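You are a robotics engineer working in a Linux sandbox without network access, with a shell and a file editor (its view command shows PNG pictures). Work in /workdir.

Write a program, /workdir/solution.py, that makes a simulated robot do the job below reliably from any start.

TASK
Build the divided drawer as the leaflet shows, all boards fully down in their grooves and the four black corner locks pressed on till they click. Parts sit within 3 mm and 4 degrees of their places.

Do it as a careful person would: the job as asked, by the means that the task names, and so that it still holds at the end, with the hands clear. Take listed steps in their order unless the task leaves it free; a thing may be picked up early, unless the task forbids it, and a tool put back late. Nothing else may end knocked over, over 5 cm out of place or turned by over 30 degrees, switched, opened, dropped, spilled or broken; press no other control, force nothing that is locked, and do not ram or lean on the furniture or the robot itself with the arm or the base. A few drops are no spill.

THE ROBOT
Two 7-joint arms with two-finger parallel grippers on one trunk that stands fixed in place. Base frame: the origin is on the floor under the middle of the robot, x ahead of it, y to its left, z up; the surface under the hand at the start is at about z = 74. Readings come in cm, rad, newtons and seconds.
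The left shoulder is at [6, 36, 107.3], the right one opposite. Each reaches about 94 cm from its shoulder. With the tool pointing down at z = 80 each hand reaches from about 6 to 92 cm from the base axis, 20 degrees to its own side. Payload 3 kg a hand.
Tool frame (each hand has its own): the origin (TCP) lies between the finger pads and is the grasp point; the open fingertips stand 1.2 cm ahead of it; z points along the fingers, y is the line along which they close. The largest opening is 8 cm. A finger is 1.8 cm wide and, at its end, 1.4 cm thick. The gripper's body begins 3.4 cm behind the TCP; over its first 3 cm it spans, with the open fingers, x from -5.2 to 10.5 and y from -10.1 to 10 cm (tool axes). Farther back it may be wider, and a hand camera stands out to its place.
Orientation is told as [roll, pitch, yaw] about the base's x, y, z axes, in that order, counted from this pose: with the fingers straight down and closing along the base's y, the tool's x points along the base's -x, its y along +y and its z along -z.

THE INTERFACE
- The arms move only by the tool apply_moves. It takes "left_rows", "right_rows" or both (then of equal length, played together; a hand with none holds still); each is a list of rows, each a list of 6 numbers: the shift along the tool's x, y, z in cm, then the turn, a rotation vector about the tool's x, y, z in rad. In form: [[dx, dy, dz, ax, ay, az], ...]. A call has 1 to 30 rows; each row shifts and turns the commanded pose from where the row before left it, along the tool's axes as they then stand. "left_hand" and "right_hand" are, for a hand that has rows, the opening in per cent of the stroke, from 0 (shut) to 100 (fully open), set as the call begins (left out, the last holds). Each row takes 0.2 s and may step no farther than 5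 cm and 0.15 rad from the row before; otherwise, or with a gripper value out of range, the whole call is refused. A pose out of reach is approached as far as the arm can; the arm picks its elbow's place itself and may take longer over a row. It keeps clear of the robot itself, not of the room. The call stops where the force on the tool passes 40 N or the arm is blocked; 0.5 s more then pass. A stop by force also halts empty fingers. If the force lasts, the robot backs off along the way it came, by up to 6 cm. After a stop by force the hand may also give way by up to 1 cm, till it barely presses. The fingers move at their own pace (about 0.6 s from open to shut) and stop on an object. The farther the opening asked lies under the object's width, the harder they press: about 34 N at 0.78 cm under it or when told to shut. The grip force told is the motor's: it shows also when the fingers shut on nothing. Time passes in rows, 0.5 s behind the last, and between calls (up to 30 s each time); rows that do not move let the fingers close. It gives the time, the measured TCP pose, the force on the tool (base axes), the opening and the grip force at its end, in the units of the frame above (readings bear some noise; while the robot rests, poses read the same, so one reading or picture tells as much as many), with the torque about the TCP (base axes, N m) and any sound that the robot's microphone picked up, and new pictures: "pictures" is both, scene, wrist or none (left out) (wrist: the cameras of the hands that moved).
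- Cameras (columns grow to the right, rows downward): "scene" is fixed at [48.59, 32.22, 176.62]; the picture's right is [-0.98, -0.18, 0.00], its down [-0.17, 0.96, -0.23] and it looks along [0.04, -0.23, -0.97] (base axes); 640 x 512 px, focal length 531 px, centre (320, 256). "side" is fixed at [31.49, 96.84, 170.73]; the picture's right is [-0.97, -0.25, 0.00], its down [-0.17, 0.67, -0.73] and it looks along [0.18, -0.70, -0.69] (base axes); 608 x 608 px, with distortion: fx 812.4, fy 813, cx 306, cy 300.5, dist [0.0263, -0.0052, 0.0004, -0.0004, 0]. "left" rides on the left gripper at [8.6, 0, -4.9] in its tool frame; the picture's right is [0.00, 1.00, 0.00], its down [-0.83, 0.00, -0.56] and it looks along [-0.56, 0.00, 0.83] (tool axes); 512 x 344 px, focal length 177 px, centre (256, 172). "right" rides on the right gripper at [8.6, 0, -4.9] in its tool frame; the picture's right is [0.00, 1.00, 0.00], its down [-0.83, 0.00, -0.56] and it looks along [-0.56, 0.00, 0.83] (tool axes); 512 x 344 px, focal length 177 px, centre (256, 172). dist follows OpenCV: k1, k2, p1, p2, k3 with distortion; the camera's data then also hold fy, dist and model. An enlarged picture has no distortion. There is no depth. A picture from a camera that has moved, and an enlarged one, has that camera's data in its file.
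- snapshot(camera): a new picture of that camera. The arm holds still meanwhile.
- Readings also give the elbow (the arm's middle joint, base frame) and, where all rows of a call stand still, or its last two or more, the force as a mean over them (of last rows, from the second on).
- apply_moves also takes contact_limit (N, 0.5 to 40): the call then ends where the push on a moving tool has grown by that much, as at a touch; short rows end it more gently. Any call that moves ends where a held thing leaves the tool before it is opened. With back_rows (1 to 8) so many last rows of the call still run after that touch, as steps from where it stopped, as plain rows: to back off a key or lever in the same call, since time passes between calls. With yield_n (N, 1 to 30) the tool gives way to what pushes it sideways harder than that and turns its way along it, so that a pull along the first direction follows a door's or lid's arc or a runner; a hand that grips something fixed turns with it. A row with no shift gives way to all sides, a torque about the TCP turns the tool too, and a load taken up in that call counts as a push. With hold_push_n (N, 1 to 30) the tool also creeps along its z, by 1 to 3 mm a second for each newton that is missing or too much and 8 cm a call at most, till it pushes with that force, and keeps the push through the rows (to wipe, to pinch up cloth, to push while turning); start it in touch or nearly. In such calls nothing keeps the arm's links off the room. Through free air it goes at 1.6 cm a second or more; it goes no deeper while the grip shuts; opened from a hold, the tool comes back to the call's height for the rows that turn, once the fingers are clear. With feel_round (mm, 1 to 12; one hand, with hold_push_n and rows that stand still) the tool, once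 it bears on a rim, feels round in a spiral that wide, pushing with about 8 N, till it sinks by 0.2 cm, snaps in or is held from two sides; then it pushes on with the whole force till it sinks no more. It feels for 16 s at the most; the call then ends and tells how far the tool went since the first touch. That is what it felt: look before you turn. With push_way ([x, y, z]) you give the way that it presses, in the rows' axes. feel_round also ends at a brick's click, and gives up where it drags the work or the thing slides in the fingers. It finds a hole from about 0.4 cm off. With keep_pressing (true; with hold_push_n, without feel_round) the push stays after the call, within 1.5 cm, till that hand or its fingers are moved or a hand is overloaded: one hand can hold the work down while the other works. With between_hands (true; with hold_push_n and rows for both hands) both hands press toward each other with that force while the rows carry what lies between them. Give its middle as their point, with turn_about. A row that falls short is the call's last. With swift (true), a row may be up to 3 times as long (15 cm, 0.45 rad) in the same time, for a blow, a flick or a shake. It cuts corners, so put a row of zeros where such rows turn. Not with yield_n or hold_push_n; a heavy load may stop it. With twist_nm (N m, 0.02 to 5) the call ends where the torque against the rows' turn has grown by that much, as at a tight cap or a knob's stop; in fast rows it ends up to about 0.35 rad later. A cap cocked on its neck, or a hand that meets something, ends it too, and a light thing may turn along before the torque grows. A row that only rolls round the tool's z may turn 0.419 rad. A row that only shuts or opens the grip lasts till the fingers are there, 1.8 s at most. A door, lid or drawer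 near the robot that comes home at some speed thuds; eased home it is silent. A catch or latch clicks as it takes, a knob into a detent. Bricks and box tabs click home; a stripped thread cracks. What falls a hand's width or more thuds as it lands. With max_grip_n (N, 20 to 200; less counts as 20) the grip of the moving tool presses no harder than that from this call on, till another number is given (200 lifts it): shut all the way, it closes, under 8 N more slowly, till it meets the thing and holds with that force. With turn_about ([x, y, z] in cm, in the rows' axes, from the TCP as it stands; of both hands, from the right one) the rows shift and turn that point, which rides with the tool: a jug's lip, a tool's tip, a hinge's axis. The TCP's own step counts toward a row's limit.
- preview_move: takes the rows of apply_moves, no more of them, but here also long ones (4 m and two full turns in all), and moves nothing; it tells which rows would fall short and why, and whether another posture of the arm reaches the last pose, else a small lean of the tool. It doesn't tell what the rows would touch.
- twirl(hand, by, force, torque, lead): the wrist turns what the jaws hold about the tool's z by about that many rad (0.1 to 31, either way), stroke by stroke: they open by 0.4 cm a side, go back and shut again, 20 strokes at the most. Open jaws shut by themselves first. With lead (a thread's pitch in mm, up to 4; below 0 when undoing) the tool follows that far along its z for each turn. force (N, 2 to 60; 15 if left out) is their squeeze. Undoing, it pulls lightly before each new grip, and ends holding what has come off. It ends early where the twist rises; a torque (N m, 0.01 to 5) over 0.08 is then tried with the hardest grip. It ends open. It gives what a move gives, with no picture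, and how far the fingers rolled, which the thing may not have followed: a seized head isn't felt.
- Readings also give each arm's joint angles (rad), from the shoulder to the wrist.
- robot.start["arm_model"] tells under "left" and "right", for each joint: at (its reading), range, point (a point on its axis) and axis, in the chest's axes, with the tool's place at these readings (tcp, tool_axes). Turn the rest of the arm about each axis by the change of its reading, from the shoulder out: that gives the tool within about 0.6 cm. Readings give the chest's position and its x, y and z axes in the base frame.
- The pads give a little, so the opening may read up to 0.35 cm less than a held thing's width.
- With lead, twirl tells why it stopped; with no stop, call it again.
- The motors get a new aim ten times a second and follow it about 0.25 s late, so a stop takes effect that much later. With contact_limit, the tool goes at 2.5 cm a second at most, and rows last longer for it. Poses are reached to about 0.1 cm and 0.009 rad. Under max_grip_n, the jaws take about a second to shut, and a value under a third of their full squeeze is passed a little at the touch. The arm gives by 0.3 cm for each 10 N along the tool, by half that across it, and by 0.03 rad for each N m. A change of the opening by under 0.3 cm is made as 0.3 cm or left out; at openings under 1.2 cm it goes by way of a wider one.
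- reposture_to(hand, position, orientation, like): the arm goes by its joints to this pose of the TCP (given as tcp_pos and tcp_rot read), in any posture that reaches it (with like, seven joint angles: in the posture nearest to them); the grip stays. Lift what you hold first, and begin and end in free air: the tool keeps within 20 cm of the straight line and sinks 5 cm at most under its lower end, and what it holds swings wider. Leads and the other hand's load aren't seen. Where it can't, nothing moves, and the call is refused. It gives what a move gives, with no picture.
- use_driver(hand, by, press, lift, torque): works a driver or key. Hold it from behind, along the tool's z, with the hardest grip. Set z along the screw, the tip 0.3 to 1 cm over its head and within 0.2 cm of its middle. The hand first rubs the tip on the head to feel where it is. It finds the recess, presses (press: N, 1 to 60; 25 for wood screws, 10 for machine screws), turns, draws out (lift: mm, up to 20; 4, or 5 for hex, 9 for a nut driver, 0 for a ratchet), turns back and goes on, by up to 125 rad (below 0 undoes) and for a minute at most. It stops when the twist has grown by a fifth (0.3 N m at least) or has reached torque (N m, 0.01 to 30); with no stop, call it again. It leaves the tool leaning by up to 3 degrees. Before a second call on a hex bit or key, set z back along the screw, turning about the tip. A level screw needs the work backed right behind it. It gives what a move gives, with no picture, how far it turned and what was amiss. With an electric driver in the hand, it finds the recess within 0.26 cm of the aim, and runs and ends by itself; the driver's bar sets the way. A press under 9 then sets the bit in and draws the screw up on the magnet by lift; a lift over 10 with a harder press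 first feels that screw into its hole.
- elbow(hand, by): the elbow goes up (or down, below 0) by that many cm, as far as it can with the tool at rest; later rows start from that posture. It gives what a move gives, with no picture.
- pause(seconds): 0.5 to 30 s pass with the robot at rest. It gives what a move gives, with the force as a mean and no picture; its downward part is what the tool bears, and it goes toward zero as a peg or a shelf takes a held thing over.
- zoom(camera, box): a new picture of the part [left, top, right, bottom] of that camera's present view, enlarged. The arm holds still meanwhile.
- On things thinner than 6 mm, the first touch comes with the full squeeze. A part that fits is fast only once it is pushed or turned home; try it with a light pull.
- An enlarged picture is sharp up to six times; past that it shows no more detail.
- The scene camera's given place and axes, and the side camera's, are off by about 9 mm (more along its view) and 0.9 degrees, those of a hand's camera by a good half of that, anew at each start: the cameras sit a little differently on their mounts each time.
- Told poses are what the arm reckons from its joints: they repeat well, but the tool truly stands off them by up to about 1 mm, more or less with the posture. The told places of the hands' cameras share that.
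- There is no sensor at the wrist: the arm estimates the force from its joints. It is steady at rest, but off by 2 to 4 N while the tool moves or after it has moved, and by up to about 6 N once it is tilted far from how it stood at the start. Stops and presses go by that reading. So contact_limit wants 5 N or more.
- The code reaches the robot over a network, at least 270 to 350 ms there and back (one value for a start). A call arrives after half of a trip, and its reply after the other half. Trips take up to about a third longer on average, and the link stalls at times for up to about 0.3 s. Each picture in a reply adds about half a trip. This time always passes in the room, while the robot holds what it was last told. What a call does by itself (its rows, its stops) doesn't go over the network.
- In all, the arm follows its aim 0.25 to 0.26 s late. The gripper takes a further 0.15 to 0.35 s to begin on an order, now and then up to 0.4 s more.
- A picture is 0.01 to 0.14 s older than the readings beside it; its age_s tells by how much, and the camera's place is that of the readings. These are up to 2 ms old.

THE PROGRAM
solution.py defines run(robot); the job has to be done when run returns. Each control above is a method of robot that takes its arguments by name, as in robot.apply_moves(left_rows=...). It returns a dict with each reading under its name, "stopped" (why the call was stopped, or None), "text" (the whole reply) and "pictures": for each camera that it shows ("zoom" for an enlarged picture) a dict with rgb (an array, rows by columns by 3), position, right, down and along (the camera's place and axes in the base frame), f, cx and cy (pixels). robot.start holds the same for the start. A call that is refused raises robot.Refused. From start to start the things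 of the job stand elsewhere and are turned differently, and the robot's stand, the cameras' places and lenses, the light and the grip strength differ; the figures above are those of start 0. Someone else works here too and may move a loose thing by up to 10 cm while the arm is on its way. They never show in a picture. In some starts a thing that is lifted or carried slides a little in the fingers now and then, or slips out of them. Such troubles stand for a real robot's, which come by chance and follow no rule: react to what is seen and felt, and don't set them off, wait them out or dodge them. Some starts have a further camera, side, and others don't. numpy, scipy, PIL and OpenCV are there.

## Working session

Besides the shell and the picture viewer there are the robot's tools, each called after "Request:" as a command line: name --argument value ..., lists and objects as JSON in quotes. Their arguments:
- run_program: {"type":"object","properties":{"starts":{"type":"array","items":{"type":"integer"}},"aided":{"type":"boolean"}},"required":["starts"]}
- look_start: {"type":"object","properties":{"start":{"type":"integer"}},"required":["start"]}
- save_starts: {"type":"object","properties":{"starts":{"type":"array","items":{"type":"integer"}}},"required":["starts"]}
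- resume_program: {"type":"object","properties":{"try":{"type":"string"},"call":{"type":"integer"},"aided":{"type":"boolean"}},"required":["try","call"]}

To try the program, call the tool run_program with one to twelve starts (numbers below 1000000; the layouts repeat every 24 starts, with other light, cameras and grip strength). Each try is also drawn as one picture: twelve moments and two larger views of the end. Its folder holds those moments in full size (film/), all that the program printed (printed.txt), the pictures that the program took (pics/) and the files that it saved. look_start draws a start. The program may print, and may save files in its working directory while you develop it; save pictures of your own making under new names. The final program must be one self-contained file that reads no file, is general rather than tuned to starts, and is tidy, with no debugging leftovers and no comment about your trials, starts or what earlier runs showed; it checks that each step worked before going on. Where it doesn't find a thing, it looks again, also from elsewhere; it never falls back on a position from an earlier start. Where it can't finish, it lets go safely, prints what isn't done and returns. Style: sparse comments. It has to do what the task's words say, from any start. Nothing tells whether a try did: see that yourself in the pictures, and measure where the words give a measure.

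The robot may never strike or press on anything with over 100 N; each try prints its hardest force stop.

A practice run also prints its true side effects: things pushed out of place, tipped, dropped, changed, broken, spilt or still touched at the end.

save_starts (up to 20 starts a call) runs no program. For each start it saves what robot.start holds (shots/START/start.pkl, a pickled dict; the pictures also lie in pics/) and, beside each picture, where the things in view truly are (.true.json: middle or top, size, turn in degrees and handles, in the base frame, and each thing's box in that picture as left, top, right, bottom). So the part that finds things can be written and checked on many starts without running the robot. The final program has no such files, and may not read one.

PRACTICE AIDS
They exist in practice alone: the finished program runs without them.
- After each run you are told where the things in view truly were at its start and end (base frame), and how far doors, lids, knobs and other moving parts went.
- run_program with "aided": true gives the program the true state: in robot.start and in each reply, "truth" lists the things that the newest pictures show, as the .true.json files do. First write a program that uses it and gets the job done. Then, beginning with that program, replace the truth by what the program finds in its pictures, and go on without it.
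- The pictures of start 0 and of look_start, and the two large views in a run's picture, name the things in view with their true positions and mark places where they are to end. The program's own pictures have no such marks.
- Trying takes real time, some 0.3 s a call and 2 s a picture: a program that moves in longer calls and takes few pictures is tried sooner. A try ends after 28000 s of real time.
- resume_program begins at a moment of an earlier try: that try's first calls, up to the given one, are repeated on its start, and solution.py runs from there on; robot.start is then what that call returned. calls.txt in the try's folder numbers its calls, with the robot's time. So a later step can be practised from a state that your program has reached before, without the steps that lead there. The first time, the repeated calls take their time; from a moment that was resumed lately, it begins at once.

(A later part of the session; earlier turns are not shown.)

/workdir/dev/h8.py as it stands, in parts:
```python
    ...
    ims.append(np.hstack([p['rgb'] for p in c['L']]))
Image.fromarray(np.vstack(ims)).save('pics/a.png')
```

```bash
cd /workdir && cat src/h_locks.py
```

```text
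# ---------------------------------------------------------------- locks

LOCK_OPENING, LOCK_HOVER, EASY_FETCH, SURE = 3.8, 1.4, 14, 0.46
LOCK_TILTS = (-0.2, 0.0, 0.2, 0.35, 0.45, 0.55, 0.6, 0.65, 0.72, 0.8)
NUDGES = ((0, 0), (-0.17, 0), (0.17, 0), (-0.1, 0.17), (-0.1, -0.17), (-0.35, 0), (0.1, 0.17), (0.1, -0.17), (0.35, 0))


def table_like(colour):
    """Tells for colours, given as shares of the table's, whether they may be the table in light or shade."""
    bright = colour.mean(-1)
    return (np.ptp(colour, axis=-1) < 0.22 * bright + 0.03) & (bright > 0.3) & (bright < 1.45)


def dark_spots(bench, view):
    """Places on the table that may be locks, the likeliest first."""
    centre, axis = bench.drawer.T[:2, 3], span(55, 0.25)
    grid = np.stack(np.meshgrid(centre[0] + axis, centre[1] + axis, [TABLE + 0.65], indexing="ij"), -1)[:, :, 0]
    colour = view.sample(view.project(grid)[0], view.rgb) / bench.table(view)
    bright, bare = colour.mean(-1), view.bare(grid, bench.stands() + bench.leaflets)
    plain = table_like(colour) & bare
    dx, dy = np.meshgrid(span(2.75, 0.25), span(2.75, 0.25))
    radius, sector = np.hypot(dx, dy), np.arctan2(dy, dx) // (np.pi / 4) % 8

    def mean(values, where):
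        return cv2.filter2D(np.float32(values), -1, np.float32(where / where.sum()))

    core, ring = (radius > 0.4) & (radius < 1.0), (radius > 1.7) & (radius < 2.7)
    beside = [(mean(bright * bare, ring & (sector == k)) + 0.1) / (mean(bare, ring & (sector == k)) + 0.1)
              for k in range(8)]
    darkness = 1 - mean(bright, core) / np.maximum(np.sort(beside, axis=0)[1], 0.05)
    score = darkness * (mean(plain, ring) / (mean(bare, ring) + 0.1)) ** 2
    score *= (mean(bare, core) > 0.4) & (mean(np.ptp(colour, axis=-1), core) < 0.15) & (grid[..., 0] > 20)
    score /= 1 + (np.linalg.norm(grid[..., :2] - centre, axis=-1) / 55) ** 4
    peaks = (score >= ndimage.maximum_filter(score, 11)) & (score > 0.08)
    return grid[peaks][np.argsort(-score[peaks])] - 0.65 * UP


def fit_lock(bench, views, place, within):
    """Fits a lock that stands near a place. Returns how sure that is, and the lock."""
    view, others = views[-1], bench.stands() + bench.leaflets
    T = search([view], LOCK.shape, [planar(*place)], (span(within, 0.15), span(within, 0.15), [0]), 0.15)[0]
    lock = Body(LOCK.shape, T, [0.5, 0.5, 0.02, 0.002, 0.002, 0.002])
    score = fit(views, [lock], others, reach=(0.3, 0.2, 0.15, 0.1))
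    lock.sigma = None
    circle = np.array([(np.cos(a), np.sin(a), 0) for a in np.arange(24) * np.pi / 12])
    inside, outside = (apply(lock.T, circle * radius + 0.65 * UP) for radius in (0.8, 2.2))
    inside, outside = inside[view.bare(inside, others)], outside[view.bare(outside, others)]
    if min(len(inside), len(outside)) < 6:
        return 0.0, lock
    inside, outside = (view.sample(view.project(p)[0], view.rgb) + 1.0 for p in (inside, outside))
    colour = np.percentile(inside, 40, axis=0) / np.percentile(outside, 70, axis=0)
    return score * (colour.mean() < 0.72) * (np.ptp(colour) < 0.25), lock


def views_round_drawer(bench):
    yield bench.clear_scene()
    for y, x in itertools.product((-26, 0, 26), (16, -14)):
        place = apply(bench.drawer.T, (x, y, 0))
        for arm in bench.nearest_arms(place):
            bench.ready(arm)
            view = bench.overlook(arm, place[None], 36)
            if view is not None:
                yield view
                break


def find_locks(bench, wanted):
    """Finds the locks that still lie about. Returns the pictures that were taken."""
    found, pictures = [], []
    for view in views_round_drawer(bench):
        pictures.append(view)
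        spots = [p for p in dark_spots(bench, view) if np.linalg.norm(view.T[:3, 3] - p) < 0.35 * view.f]
        for spot in spots[:12 if view.camera == "scene" else 6]:
            if all(np.linalg.norm(spot - lock.T[:3, 3]) > 1.8 for score, lock in found if score > SURE):
                score, lock = fit_lock(bench, [zoom(bench.robot, view, spot + 0.65 * UP, 5.0)], spot, 1.0)
                score -= 0.12 * sum(np.linalg.norm(lock.T[:3, 3] - miss) < 1.5 for miss in bench.misses)
                same = [f for f in found if apart(lock.T, f[1].T, (0, 0, 0)) < 2]
                found = [f for f in found if f not in same] + [max(same + [(score, lock)], key=lambda f: f[0])]
                bench.locks = [lock for score, lock in found if score > SURE]
                if len(bench.locks) == wanted:
                    return pictures
    if not bench.locks:
        score, lock = max(found, key=lambda f: f[0], default=(0, None))
        if score < 0.15:
            raise Trouble("a lock isn't to be seen")
        bench.locks = [lock]
    return pictures


def clutter(bench, pictures, centre, within=15):
    """Points low over the table round a place that no picture shows to be free."""
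    points = centre + np.array(list(itertools.product(span(within, 1), span(within, 1), (1, 3, 5))))
    free, seen = np.zeros((2, len(points)), bool)
    for view in pictures:
        known = view.bare(points, bench.things())
        colour = view.sample(view.project(points)[0], cv2.blur(view.rgb, (3, 3))) / bench.table(view)
        free |= known & (np.ptp(colour, axis=1) < 0.3 * colour.mean(1) + 0.05)
        seen |= known
    return points[seen & ~free]


def lock_hold(yaw, tilt):
    """The tool in a lock's frame, with the fingertips just clear of what the lock stands on."""
    T = tool_pose((0, 0, 0.75), yaw, tilt)
    return shifted(T, -T[:3, 2] * (1.2 * np.cos(tilt) + 0.9 * abs(np.sin(tilt)) - 0.58) / np.cos(tilt))


def easiest_hold(bench, arm, place, tilt, lock=None, litter=(), sight=None):
    """The best way for a hand to stand at a lock's place at this tilt, as (cost, tool pose)."""
    options = []
    for yaw in np.arange(60) * np.pi / 30:
        T = planar(*place) @ lock_hold(yaw, tilt)
        cost = arm.strain(T, raised(T, 6)) + 0.1 * abs(arm.roll(T)[1])
        options.append((cost + (0 if sight is None else 2 - 2 * arm.sees(raised(T, 1.5), sight)), T))
    best, hand = (np.inf, None), fingers(LOCK_OPENING)
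    for cost, T in sorted(options, key=lambda option: option[0]):
        if cost >= best[0]:
            break
        room = arm.room(T, PALM.skin(), bench.things(lock))
        room = min(room, 0.3 + clearance(apply(T, hand.skin()), bench.things(lock if sight is None else bench.drawer)))
        cost += 3 * max(0, 1.2 - room) + 15 * max(0, 0.5 - room) if room > 0.05 else np.inf
        if len(litter):
            cost += 2 * max(0, 1.5 - clearance(litter, [Body(PALM + hand, T)]))
        if cost < best[0]:
            best = cost, T
    return best


def is_free(bench, pictures, place, within):
    patch = place + [(x, y, 0.05) for x in span(within, within / 2) for y in span(within, within / 2)]
    return clearance(patch + UP * 0.3, bench.things()) > 0.3 and any(
        table_like(view.sample(view.project(patch)[0], view.rgb) / bench.table(view)).all()
        and view.bare(patch, bench.things()).all() for view in pictures)


def free_spots(bench, pictures):
    """Bare places of the table near the drawer."""
    places = apply(levelled(bench.drawer.T, TABLE), list(itertools.product(span(20, 2), span(22, 2), [0])))
    return [place for place in places if is_free(bench, pictures, place, 2.5)]


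def stud_hold(bench, arm, stud, tilt):
    sight = apply(bench.drawer.T, [(x, y, RIM) for x in span(11, 2.75)
                                   for y in span(14, 3.5) if np.hypot(x - stud[0], y - stud[1]) < 16])
    return easiest_hold(bench, arm, apply(bench.drawer.T, (*stud, RIM)), tilt, sight=sight)


class Fetch:
    """A way to bring a lock to a stud. With no stud it is set down, to be taken up in another way."""

    def __init__(self, cost, arm, lock, grasp, put, stud=None):
        self.cost, self.arm, self.lock, self.grasp, self.put, self.stud = cost, arm, lock, grasp, put, stud


def easiest_fetch(bench, pictures, studs):
    """The best way to get on with the stud that is hardest to reach, or None."""
    ways = list(itertools.product(bench.arms, LOCK_TILTS))
    litter = {lock: clutter(bench, pictures, lock.T[:3, 3]) for lock in bench.locks}
    grasps = {(way, lock): easiest_hold(bench, way[0], lock.T[:3, 3], way[1], lock, litter[lock])
              for way in ways for lock in bench.locks}
    puts = {(way, stud): stud_hold(bench, way[0], stud, way[1]) for way in ways for stud in studs}
    effort = {(arm, tilt): 2 * abs(tilt - 0.2) + 0.5 * arm.parked + (not arm.lens.quality) for arm, tilt in ways}

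    def relays(stud):
        second = min(ways, key=lambda way: puts[way, stud][0] + effort[way])
        spots = sorted(free_spots(bench, pictures),
                       key=lambda p: max(np.linalg.norm(a.shoulder - p) for a in bench.arms))
        for spot in spots[:6]:
            onward = puts[second, stud][0] + easiest_hold(bench, second[0], spot, second[1])[0]
            for first in ways:
                lock = min(bench.locks, key=lambda other: grasps[first, other][0])
                cost, grasp = grasps[first, lock]
                if np.isfinite(cost + onward):
                    down, put = easiest_hold(bench, first[0], spot, first[1], lock)
                    yield Fetch(cost + down + onward + effort[first] + 3, first[0], lock, grasp, put)

    for stud in sorted(studs, key=lambda s: -min(puts[way, s][0] for way in ways)):
        direct = (Fetch(grasps[way, lock][0] + puts[way, stud][0] + effort[way], way[0], lock, grasps[way, lock][1],
                        puts[way, stud][1], stud) for way in ways for lock in bench.locks)
        best = min(direct, key=lambda fetch: fetch.cost)
        if best.cost > EASY_FETCH:
            best = min([best, *relays(stud)], key=lambda fetch: fetch.cost)
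        if np.isfinite(best.cost):
            return best
    return None


class Sweep(Carry):
    """A way to draw a lock nearer with the far end of a divider from the drawer."""

    def __init__(self, arm, drawer, board, hold, cost, start, stroke, litter):
        super().__init__(arm, drawer, board, hold, start @ planar(0, 0, 0, np.pi * (hold[0, 3] > 0)), cost)
        self.stroke, self.litter = stroke, litter
        self.cost += arm.strain(shifted(self.put, stroke))

    def weigh_room(self, bench):
        super().weigh_room(bench)
        for T in self.arm.steps([self.put, shifted(self.put, self.stroke)], 3.0) if np.isfinite(self.cost) else ():
            room = min(self.arm.room(T, PALM.skin(), bench.things()), clearance(self.litter, [Body(PALM, T)]))
            self.cost += max(0, 1.5 - room) if room > 0.3 else np.inf

    def carry_out(self, bench, *_):
        arm = take_board(bench, self)
        if arm is not None:
            bench.travel(arm, raised(self.put @ inv(self.hold) @ inv(arm.load.T), 2))
            if not arm.lower(2, 0.4, guard=7):
                arm.move(shifted(arm.T, self.stroke), step=0.5, guard=10)
            arm.lower(-2, 1.0)
        return arm


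def strokes(bench, pictures, lock, litter):
    """The ways in which a divider's end at +x can push a lock to a handier place, as (cost, first pose, stroke)."""
    here, rest = levelled(lock.T, TABLE)[:3, 3], bench.things(lock)

    def awkward(place):
        far = min(np.linalg.norm(arm.shoulder - place) for arm in bench.arms)
        hand = place + [(6 * np.cos(a), 6 * np.sin(a), 8) for a in np.arange(12) * np.pi / 6]
        return (max(0, far - 88) - 2 * clearance([place + 5.5 * UP], rest) - clearance(hand, bench.leaflets)
                - np.linalg.norm(litter - place, axis=1).min(initial=9))

    for bearing, length in itertools.product(np.arange(24) * np.pi / 12, (3, 6, 9, 12)):
        push = planar(*here, bearing)
        goal = apply(push, (length, 0, 0))
        gain = awkward(here) - awkward(goal)
        if gain < 0.5 or not is_free(bench, pictures, goal, 1.0):
            continue
        for side, (pitch, beyond) in itertools.product((-1, 1), ((0.1, 2.5), (0.25, 2.0), (0.25, 1.2), (0.42, 1.2))):
            corner = push @ planar(-LOCK_RADIUS - 1, side * beyond, 0.2, side * np.pi / 2)
            start = corner @ twist([0, 0, 0, 0, pitch, 0]) @ planar(-SHORT.length / 2, 0)
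            stroke = push[:3, 0] * (length + 0.7)
            way = [shifted(start, share * stroke) for share in np.linspace(0, 1, length // 2 + 2)]
            room = min(min(clearance(apply(T, SHORT.shape.skin()), rest) for T in way),
                       clearance(litter, [Body(SHORT.shape, T) for T in way]))
            if room > 0.2:
                yield 3 * max(0, 1.2 - room) - beyond / 2 - gain, start, stroke


def easiest_sweep(bench, pictures):
    holds = [((offset < -5) + abs(tilt - 0.3) + 1.5 - depth, board_hold(end, offset, SHORT.height - depth, tilt))
             for end in (0, np.pi) for offset in (-2.8, -8.4) for tilt in (0.05, 0.25, 0.45)
             for depth in (1.5, 1.05, 0.6)]
    plans = []
    for lock in bench.locks:
        litter = clutter(bench, pictures, lock.T[:3, 3], 25)
        for first, start, stroke in strokes(bench, pictures, lock, litter):
            plans += [Sweep(arm, bench.drawer, board, hold, first + second, start, stroke, litter)
                      for arm, (second, hold) in itertools.product(bench.arms, holds)
                      if arm.slack(start @ planar(0, 0, 0, np.pi * (hold[0, 3] > 0)) @ hold) > 0
                      for board in bench.drawer.parts if board[0] is SHORT]
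    return cheapest(bench, plans)


def take_lock(bench, arm, lock, grasp):
    """Picks a lock up, if it still lies where it was seen."""
    bench.ready(arm)
    rim, screens = apply(lock.T, LOCK.shape.edges[:16, 0]), bench.stands() + bench.leaflets
    above, found = raised(grasp, 6), lock
    if hidden(rim, (above @ arm.eye.T)[:3, 3], screens).any():
        above = bench.lookout(arm, rim, 20, arm.yaw(grasp), screens)
    if above is not None:
        bench.travel(arm, above, LOCK_OPENING)
        score, found = fit_lock(bench, arm.look_closely(rim, 3.0), lock.T[:3, 3], 1.2)
        if score < 0.45 * arm.lens.quality:
            bench.misses.append(lock.T[:3, 3])
            return False
    grasp = shifted(grasp, found.T[:3, 3] - lock.T[:3, 3])
    if apart(arm.T, raised(grasp, 6), np.eye(3) * 10) > 2.5:
        bench.travel(arm, raised(grasp, 6), LOCK_OPENING)
    arm.move(raised(grasp, 2.2), step=1.5)
    arm.align(raised(grasp, 2.2), np.eye(4), 0, (0.06, 0.1))
    arm.lower(arm.T[2, 3] - grasp[2, 3], 0.4, guard=8)
    if apart(arm.T, grasp, (0, 0, 0)) < 0.35:
        held = inv(arm.T) @ planar(*found.T[:3, 3], arm.yaw(arm.T))
        arm.move(opening=0)
        if abs(arm.gap - LOCK.thickness + 0.15) < 0.3:
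            arm.load = Load(LOCK, shifted(held, (0, -held[1, 3], 0)), arm.T)
            bench.locks.remove(lock)
            arm.lower(-2, 1.0)
            return True
        arm.release(LOCK_OPENING)
        bench.misses.append(lock.T[:3, 3])
    arm.shunned.append(grasp)
    arm.lower(-6, 2.0)
    return False


def set_down(bench, arm, put):
    bench.travel(arm, raised(put, 2.5))
    arm.lower(3.0, 0.4, guard=7)
    bench.locks.append(Body(LOCK.shape, levelled(arm.T @ arm.load.T, TABLE)))
    arm.release(LOCK_OPENING)
    arm.lower(-6, 2.0)


def gauge_lock(load, views):
    """Measures whether the lock has slid up or down in the fingers. Returns its pose in the tool frame."""
    views, found = [from_tool(view) for view in views], []
    for guess in [load.T] + search(views, LOCK.shape, [load.T], ([0], [0], span(0.8, 0.1)), 0.1, 2):
        body = Body(LOCK.shape, guess, [0.02, 0.03, 0.1, 0.002, 0.02, 0.002])
        score = fit(views, [body], reach=(0.15, 0.12, 0.08, 0.06))
        found.append((score - 0.15 * apart(body.T, load.T, (0, 0, 0)), (inv(load.T) @ body.T)[2, 3]))
    slide = max(found)[1]
    return load.T @ planar(0, 0, slide) if abs(slide) > 0.25 else load.T


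def hover_lock(bench, arm, seat):
    """Brings the held lock over its stud and measures both. Returns the tool's pose for the lock on its seat."""
    drawer = bench.drawer
    for _ in range(3):
        bench.travel(arm, raised(drawer.T @ seat @ inv(arm.load.T), LOCK_HOVER))
        views = arm.look_closely(apply(drawer.T @ seat, [(0, 0, 1)]), 2.0)
        arm.load.T = gauge_lock(arm.load, views)
        if bench.track(arm, drawer, views):
            break
    return drawer.level() @ seat @ inv(arm.load.T)


def press_lock(bench, arm, stud, put):
    """Presses the held lock onto a stud. Tells whether it clicked; if not, it is still held."""
    seat, presses = planar(*stud, RIM, heading(put @ arm.load.T) - heading(bench.drawer.T)), 0
    for nudge in NUDGES:
        goal = hover_lock(bench, arm, seat @ planar(*nudge))
        arm.align(raised(goal, LOCK_HOVER), arm.load.T, 0, (0.05, 0.05))
        arm.sounds = ""
        arm.lower(LOCK_HOVER + 0.2, 0.25, guard=8)
        if arm.T[2, 3] < goal[2, 3] + 0.45:  # the stud is in the hole
            presses += 1
            for _ in range(10):
                if "snap" in arm.sounds or arm.force[2] > 32 or arm.lower(0.25, 0.15):
                    break
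            arm.lower(-0.03 * max(arm.force[2], 0), 0.3)
        if "snap" in arm.sounds:
            arm.release(LOCK_OPENING)
            arm.lower(-5, 1.5)
            bench.drawer.add(LOCK, planar(*stud, RIM))
            return True
        arm.lower(arm.T[2, 3] - goal[2, 3] - LOCK_HOVER, 0.5)
        if presses == 2:
            break
    return False


def fit_locks(bench):
    studs = list(STUDS)
    for _ in range(20):
        if not bench.locks:
            pictures = find_locks(bench, len(studs))
        fetch = with_room(bench, lambda: easiest_fetch(bench, pictures, studs), EASY_FETCH)
        if fetch is None:
            sweep = easiest_sweep(bench, pictures)
            if sweep is None:
                raise Trouble("no hand can bring a lock to its stud")
            build(bench, *sweep.board, sweep.carry_out)
            bench.locks = []
            continue
        arm = fetch.arm
        try:
            if not take_lock(bench, arm, fetch.lock, fetch.grasp):
                bench.locks = []
            elif fetch.stud is None:
                set_down(bench, arm, fetch.put)
            elif press_lock(bench, arm, fetch.stud, fetch.put):
                studs.remove(fetch.stud)
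            else:
                set_down(bench, arm, arm.load.origin)
        except Lost:
            arm.release(LOCK_OPENING)
            bench.locks = []
        except Stuck:
            if arm.load:
                set_down(bench, arm, arm.load.origin)
        if not studs:
            return
    raise Trouble("the locks don't click onto their studs")
```

```bash
cd /workdir && cat > dev/mont.py <<'EOF'
import sys, cv2, numpy as np, glob
d, names = sys.argv[1], sys.argv[2].split(',')
W = int(sys.argv[3]) if len(sys.argv) > 3 else 400
cols = 1600 // W
tiles = []
for n in names:
    f = sorted(glob.glob(f'{d}/pics/{int(n):03d}_*.png'))[0]
    im = cv2.imread(f); s = min(W / im.shape[1], W * .75 / im.shape[0]); im = cv2.resize(im, None, fx=s, fy=s, interpolation=cv2.INTER_AREA)
    t = np.zeros((int(W * .75) + 1, W + 1, 3), np.uint8); t[:im.shape[0], :im.shape[1]] = im
    cv2.putText(t, f.split('/')[-1][:-4], (4, 16), 0, .5, (0, 255, 255), 1); tiles.append(t)
while len(tiles) % cols: tiles.append(np.zeros_like(tiles[0]))
cv2.imwrite('pics/a.png', np.vstack([np.hstack(tiles[i:i + cols]) for i in range(0, len(tiles), cols)]))
EOF
python3 dev/mont.py runs/035_start202 269,364,365,367,374,375,377,393,394,401,423,430,431,433,503,563,574,575,584,590
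```

```text
(no output)
```

View /workdir/pics/a.png

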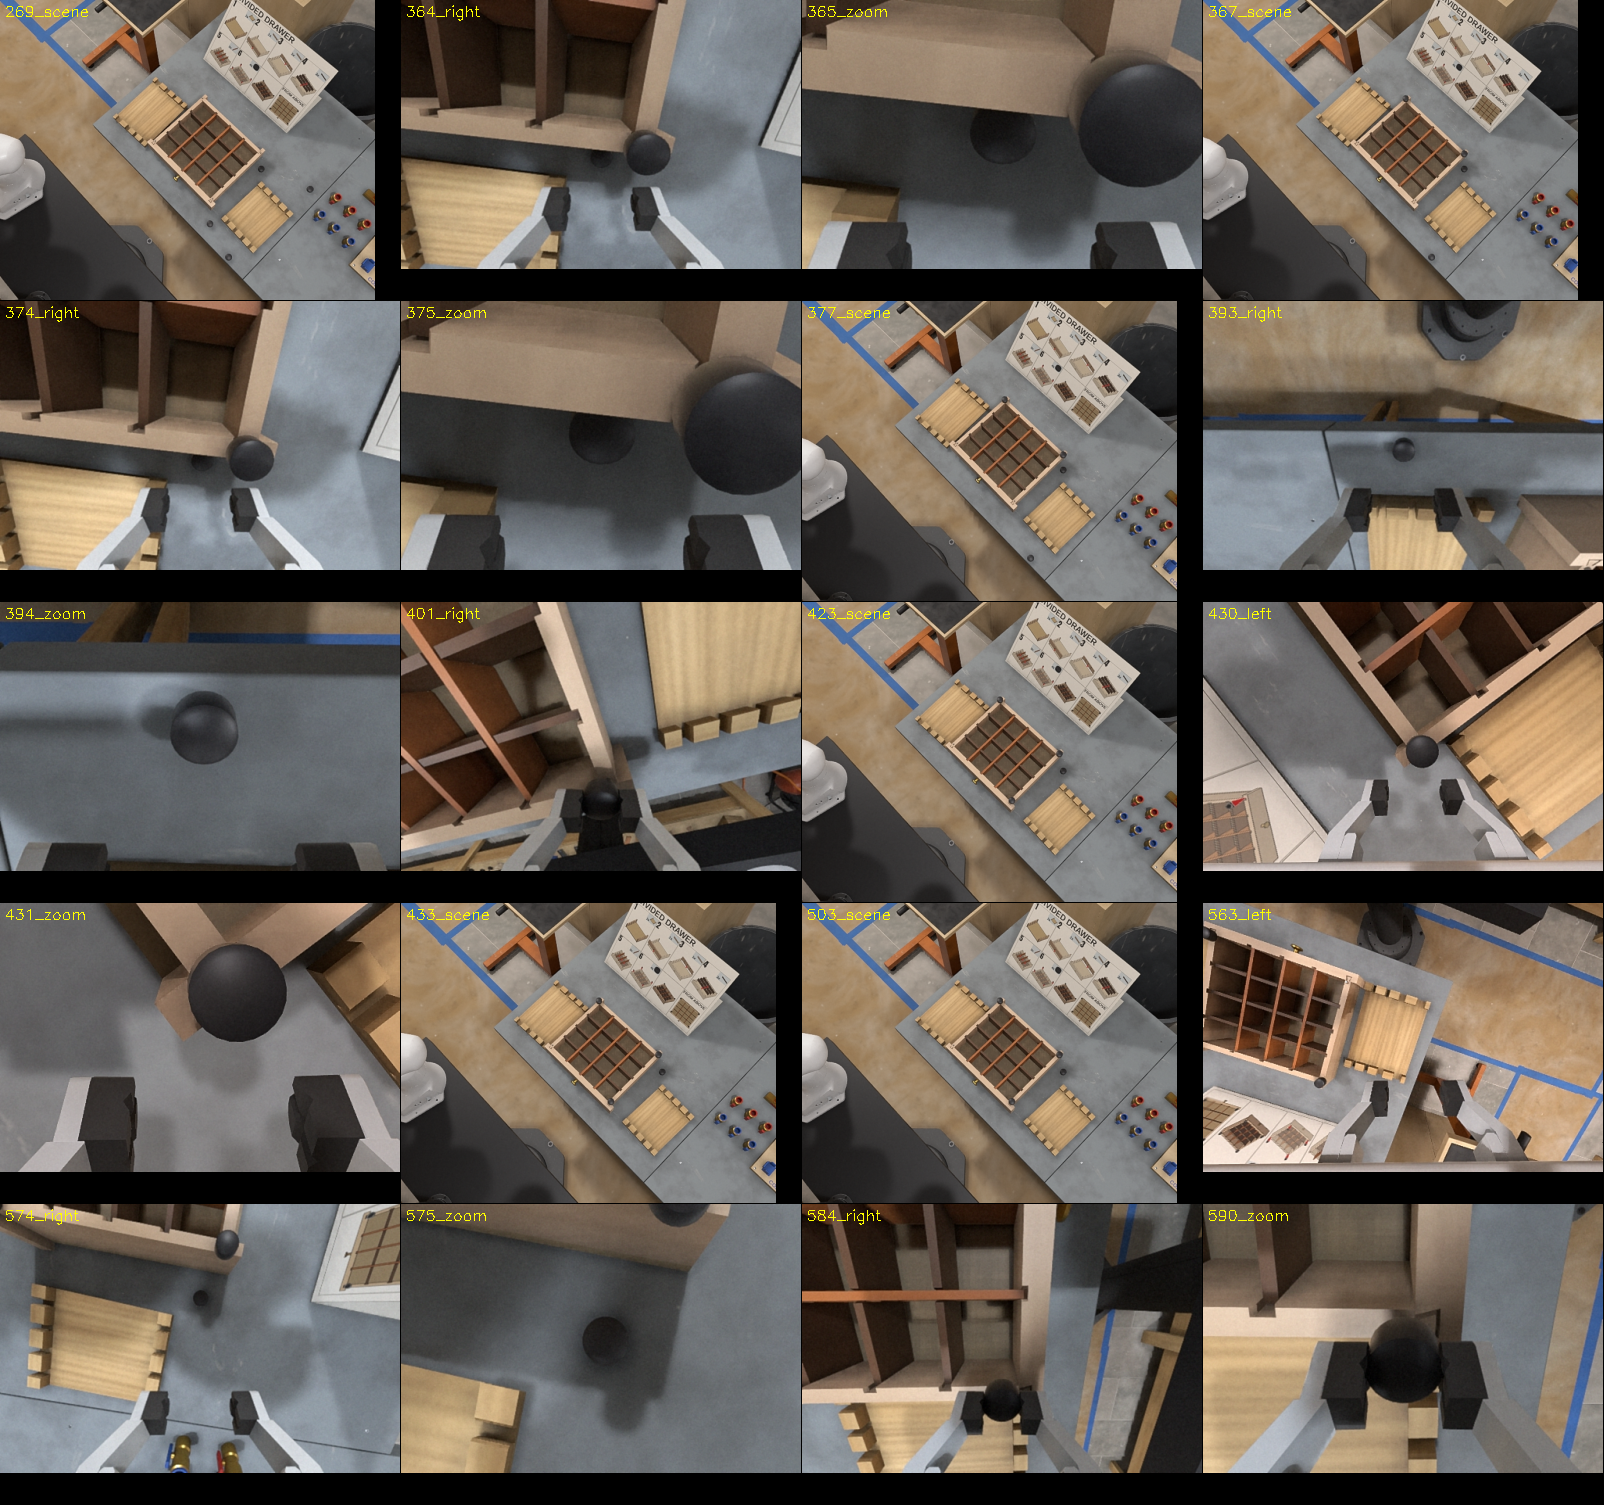

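```bash
cd /workdir && cat src/c_vision.py | sed -n 1,200p; cat runs/035_start202/pics/365_zoom.json
```

```text
# ---------------------------------------------------------------- fitting shapes to pictures

SLANTS = 12


class Lens:
    """How a camera truly sits against its told place, and how well shapes agree with its pictures then."""

    def __init__(self, shift, angle):
        self.T = np.eye(4)
        self.home = np.eye(4)
        self.sigma = np.repeat([shift, angle], 3)
        self.quality = None


class Body:
    """A shape at a pose; sigma tells how far each of its six freedoms may lie from where it began."""

    def __init__(self, shape, T, sigma=None):
        self.shape, self.T, self.home = shape, T.copy(), T.copy()
        self.sigma = None if sigma is None else np.array(sigma, float)


class View:
    def __init__(self, picture, lens, blockers=(), camera=None):
        self.rgb = np.asarray(picture["rgb"])
        self.f, self.cx, self.cy = picture["f"], picture["cx"] - 0.5, picture["cy"] - 0.5
        if picture.get("dist") is not None:
            K = np.array([[self.f, 0, self.cx], [0, picture.get("fy", self.f), self.cy], [0, 0, 1]])
            plain = np.array([[self.f, 0, self.cx], [0, self.f, self.cy], [0, 0, 1]])
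            self.rgb = cv2.undistort(self.rgb, K, np.array(picture["dist"], float), None, plain)
        self.height, self.width = self.rgb.shape[:2]
        self.tone = cv2.GaussianBlur(np.log(self.rgb.astype(np.float32) + 40), (0, 0), 0.7)
        self.light = cv2.GaussianBlur((self.rgb.astype(np.float32) / 255) ** 2.2, (0, 0), 0.7)
        axes = np.array([picture["right"], picture["down"], picture["along"]]).T
        self.told = pose(Rotation.from_matrix(axes).as_matrix(), picture["position"])
        self.lens, self.blockers, self.camera = lens, list(blockers), camera
        self._ridges = self._distances = None

    @property
    def T(self):
        return self.told @ self.lens.T

    def project(self, points):
        q = apply(inv(self.T), points)
        depth = np.maximum(q[..., 2:], 1e-3)
        return q[..., :2] / depth * self.f + (self.cx, self.cy), q

    def shows(self, points, border=3):
        uv, q = self.project(points)
        return ((q[..., 2] > 1) & (uv[..., 0] > border) & (uv[..., 0] < self.width - 1 - border)
                & (uv[..., 1] > border) & (uv[..., 1] < self.height - 1 - border))

    def onto(self, uv, z):
        """Where the rays through these pixels meet the level z."""
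        uv = np.asarray(uv, float)
        rays = np.insert((uv - (self.cx, self.cy)) / self.f, 2, 1, axis=-1) @ self.T[:3, :3].T
        return self.T[:3, 3] + rays * ((z - self.T[2, 3]) / rays[..., 2:])

    def sample(self, uv, image):
        uv = np.asarray(uv, np.float32)
        flat = uv.reshape(-1, 2)
        grid = np.pad(flat, ((0, -len(flat) % 1024), (0, 0))).reshape(-1, 1024, 2)
        out = cv2.remap(image, grid, None, cv2.INTER_LINEAR, borderMode=cv2.BORDER_REPLICATE)
        return out.reshape(grid.shape[0] * 1024, -1)[:len(flat)].reshape(uv.shape[:-1] + (-1,))

    def bare(self, points, bodies):
        """Tells for each point whether its pixel is in the picture and clear of the bodies' outlines."""
        mask = np.ones((self.height, self.width), np.uint8)
        for body in [*bodies, *self.blockers]:
            for box in body.shape.boxes:
                uv, q = self.project(apply(body.T, list(itertools.product(*box.T))))
                if q[:, 2].min() > 0.3:
                    cv2.fillConvexPoly(mask, cv2.convexHull(np.int32(uv.round())), 0)
        return self.shows(points, 1) & (self.sample(self.project(points)[0], mask)[..., 0] > 0)

    def ridges(self):
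        """The pixels on edges, as rows of (column, row, slant of the normal, weight)."""
        if self._ridges is None:
            grey = self.tone.mean(2, keepdims=True)
            layers = np.concatenate([grey, 1.7 * (self.tone - grey)], 2)
            gx, gy = (cv2.Sobel(layers, cv2.CV_32F, k, 1 - k, scale=0.125) for k in (1, 0))
            xx, xy, yy = (gx * gx).sum(2), (gx * gy).sum(2), (gy * gy).sum(2)
            strength = np.sqrt(np.hypot(xx - yy, 2 * xy))
            slant = np.arctan2(2 * xy, xx - yy) / 2
            pixels = np.stack(np.meshgrid(np.arange(self.width), np.arange(self.height)), -1)
            across = np.stack([np.cos(slant), np.sin(slant)], -1)
            ridge = strength > max(0.025, 3 * np.median(strength))
            for side in (-1, 1):
                ridge &= strength >= self.sample(pixels + side * across, strength)[..., 0]
            self._ridges = np.c_[pixels[ridge], slant[ridge], (strength / (strength + 0.03))[ridge]]
        return self._ridges

    def only(self, keep):
        """The same view with some of its ridges."""
        view = copy.copy(self)
        view._ridges, view._distances = self.ridges()[keep], None
        return view

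    def nearness(self, radius):
        """For each slant and pixel: how near an edge of that slant lies, less what clutter would give."""
        if self._distances is None:
            blanks = np.ones((SLANTS, self.height, self.width), np.uint8)
            u, v, slant, _ = self.ridges().T
            for k, blank in enumerate(blanks):
                blank[np.int32(v), np.int32(u)] = abs(wrap(2 * slant - 2 * np.pi * k / SLANTS)) > 6.0 / SLANTS
            self._distances = np.float16([cv2.distanceTransform(b, cv2.DIST_L2, 3).clip(0, 200) for b in blanks])
        near = np.maximum(0, 1 - (np.float32(self._distances) / radius) ** 2)
        near -= 0.7 * near.mean(0)
        near[:, (0, -1), :] = near[:, :, (0, -1)] = 0
        return near


def snapshot(robot, camera, lens, blockers=()):
    return View(robot.snapshot(camera=camera)["pictures"][camera], lens, blockers, camera)


def zoom(robot, view, points, most):
    """An enlarged picture of a present view that holds the points."""
    size = np.array([view.width, view.height])
    uv = np.clip(view.project(np.reshape(points, (-1, 3)))[0], 0, size)
    extent = size * np.clip((np.ptp(uv, axis=0) / size).max(), 1 / most, 1)
    corner = np.clip((uv.min(0) + uv.max(0) - extent) / 2, 0, size - extent)
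    reply = robot.zoom(camera=view.camera, box=[*corner.tolist(), *(corner + extent).tolist()])
    return View(reply["pictures"]["zoom"], view.lens, view.blockers)


def hidden(points, eye, bodies):
    covered = np.zeros(len(points), bool)
    for body in bodies:
        if not len(body.shape.boxes) or not len(points):
            continue
        back = inv(body.T)
        p = apply(back, points).astype(np.float32)
        ray = apply(back, eye).astype(np.float32) - p
        ray[abs(ray) < 1e-6] = 1e-6
        boxes = (body.shape.boxes + [[0.02], [-0.02]]).astype(np.float32)
        enter, leave = np.float32(0), np.float32(1)
        for k in range(3):
            a, b = ((boxes[None, :, side, k] - p[:, k, None]) / ray[:, k, None] for side in (0, 1))
            enter, leave = np.maximum(enter, np.minimum(a, b)), np.minimum(leave, np.maximum(a, b))
        covered |= (enter < leave).any(1)
    return covered


class Marks:
    """The points on a body's edges that a view shows."""

    def __init__(self, view, body, others=(), spacing=5.0):
        self.view, self.body = view, body
        points, along, ids = body.shape.samples()
        world = apply(body.T, points)
        keep = np.flatnonzero(view.shows(world))
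        if len(keep):
            uv = view.project(world[keep])[0]
            step = np.r_[0, np.minimum(np.linalg.norm(np.diff(uv, axis=0), axis=1), spacing)]
            cell = np.cumsum(step) // spacing + ids[keep] * 1e6
            first = np.flatnonzero(np.r_[True, np.diff(cell) != 0])
            keep = keep[(first + np.r_[first[1:], len(keep)] - 1) // 2]
            ahead = view.project(apply(body.T, points[keep] + along[keep] * 0.1))[0] - view.project(world[keep])[0]
            length = np.linalg.norm(np.diff(body.shape.edges, axis=1)[ids[keep], 0], axis=1)
            keep = keep[np.linalg.norm(ahead, axis=1) * length * 10 > 3.5]
            keep = keep[~hidden(world[keep], view.T[:3, 3], [body, *others, *view.blockers])]
        self.points, self.along, self.ids = points[keep], along[keep], ids[keep]

    def __len__(self):
        return len(self.points)

    def place(self, T=None):
        """Pixels, normals in the picture and camera coordinates."""
        T = self.body.T if T is None else T
        uv, q = self.view.project(apply(T, self.points))
        d = self.view.project(apply(T, self.points + self.along * 0.02))[0] - uv
        d /= np.linalg.norm(d, axis=1, keepdims=True) + 1e-9
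        return uv, np.c_[-d[:, 1], d[:, 0]], q

    def profiles(self, reach, image):
        """Edge strength across each mark, in steps of half a pixel out to reach pixels."""
        uv, normal, _ = self.place()
        offsets = np.arange(-2 * reach - 2, 2 * reach + 3) / 2
        tangent = np.c_[normal[:, 1], -normal[:, 0]]
        line = uv[:, None] + normal[:, None] * offsets[:, None]
        strip = sum(self.view.sample(line + k * tangent[:, None], image) for k in (-1.4, 0, 1.4)) / 3
        slope = (strip[:, 3:-1] - strip[:, 1:-3]) + (strip[:, 4:] - strip[:, :-4]) / 2
        grey = slope.mean(2, keepdims=True)
        return np.sqrt(grey[..., 0] ** 2 + 3 * ((slope - grey) ** 2).sum(2)) / 2

    def match(self, reach):
        """Finds the likeliest edge near each mark."""
        uv, self.normal, _ = self.place()
        self.reach, width = reach, int(np.ceil(reach)) + 1
        strength, light = self.profiles(width, self.view.tone), self.profiles(width, self.view.light)
        offsets = np.arange(-2 * width + 1, 2 * width) / 2
        before, here, after = strength[:, :-2], strength[:, 1:-1], strength[:, 2:]
        peak = (here >= before) & (here > after) & (here > 0.012) & (abs(offsets) <= reach)
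        merit = peak * here / (here + 0.05) * np.exp(-0.5 * (offsets / (0.6 * reach)) ** 2)
        rows, best = np.arange(len(uv)), merit.argmax(1)
        found = merit[rows, best] > 0
        self.weight = found * here[rows, best] / (here[rows, best] + 0.03)
        for _ in range(2):  # a blurred edge is steepest at its true place in linear light only
{"position": [66.28, -13.23, 89.07], "right": [0.9951, 0.099, 0.0], "down": [0.0959, -0.9642, 0.2472], "along": [0.0246, -0.2461, -0.9689], "f": 530.1, "cx": 256.3, "cy": 81.9, "age_s": 0.034}
```

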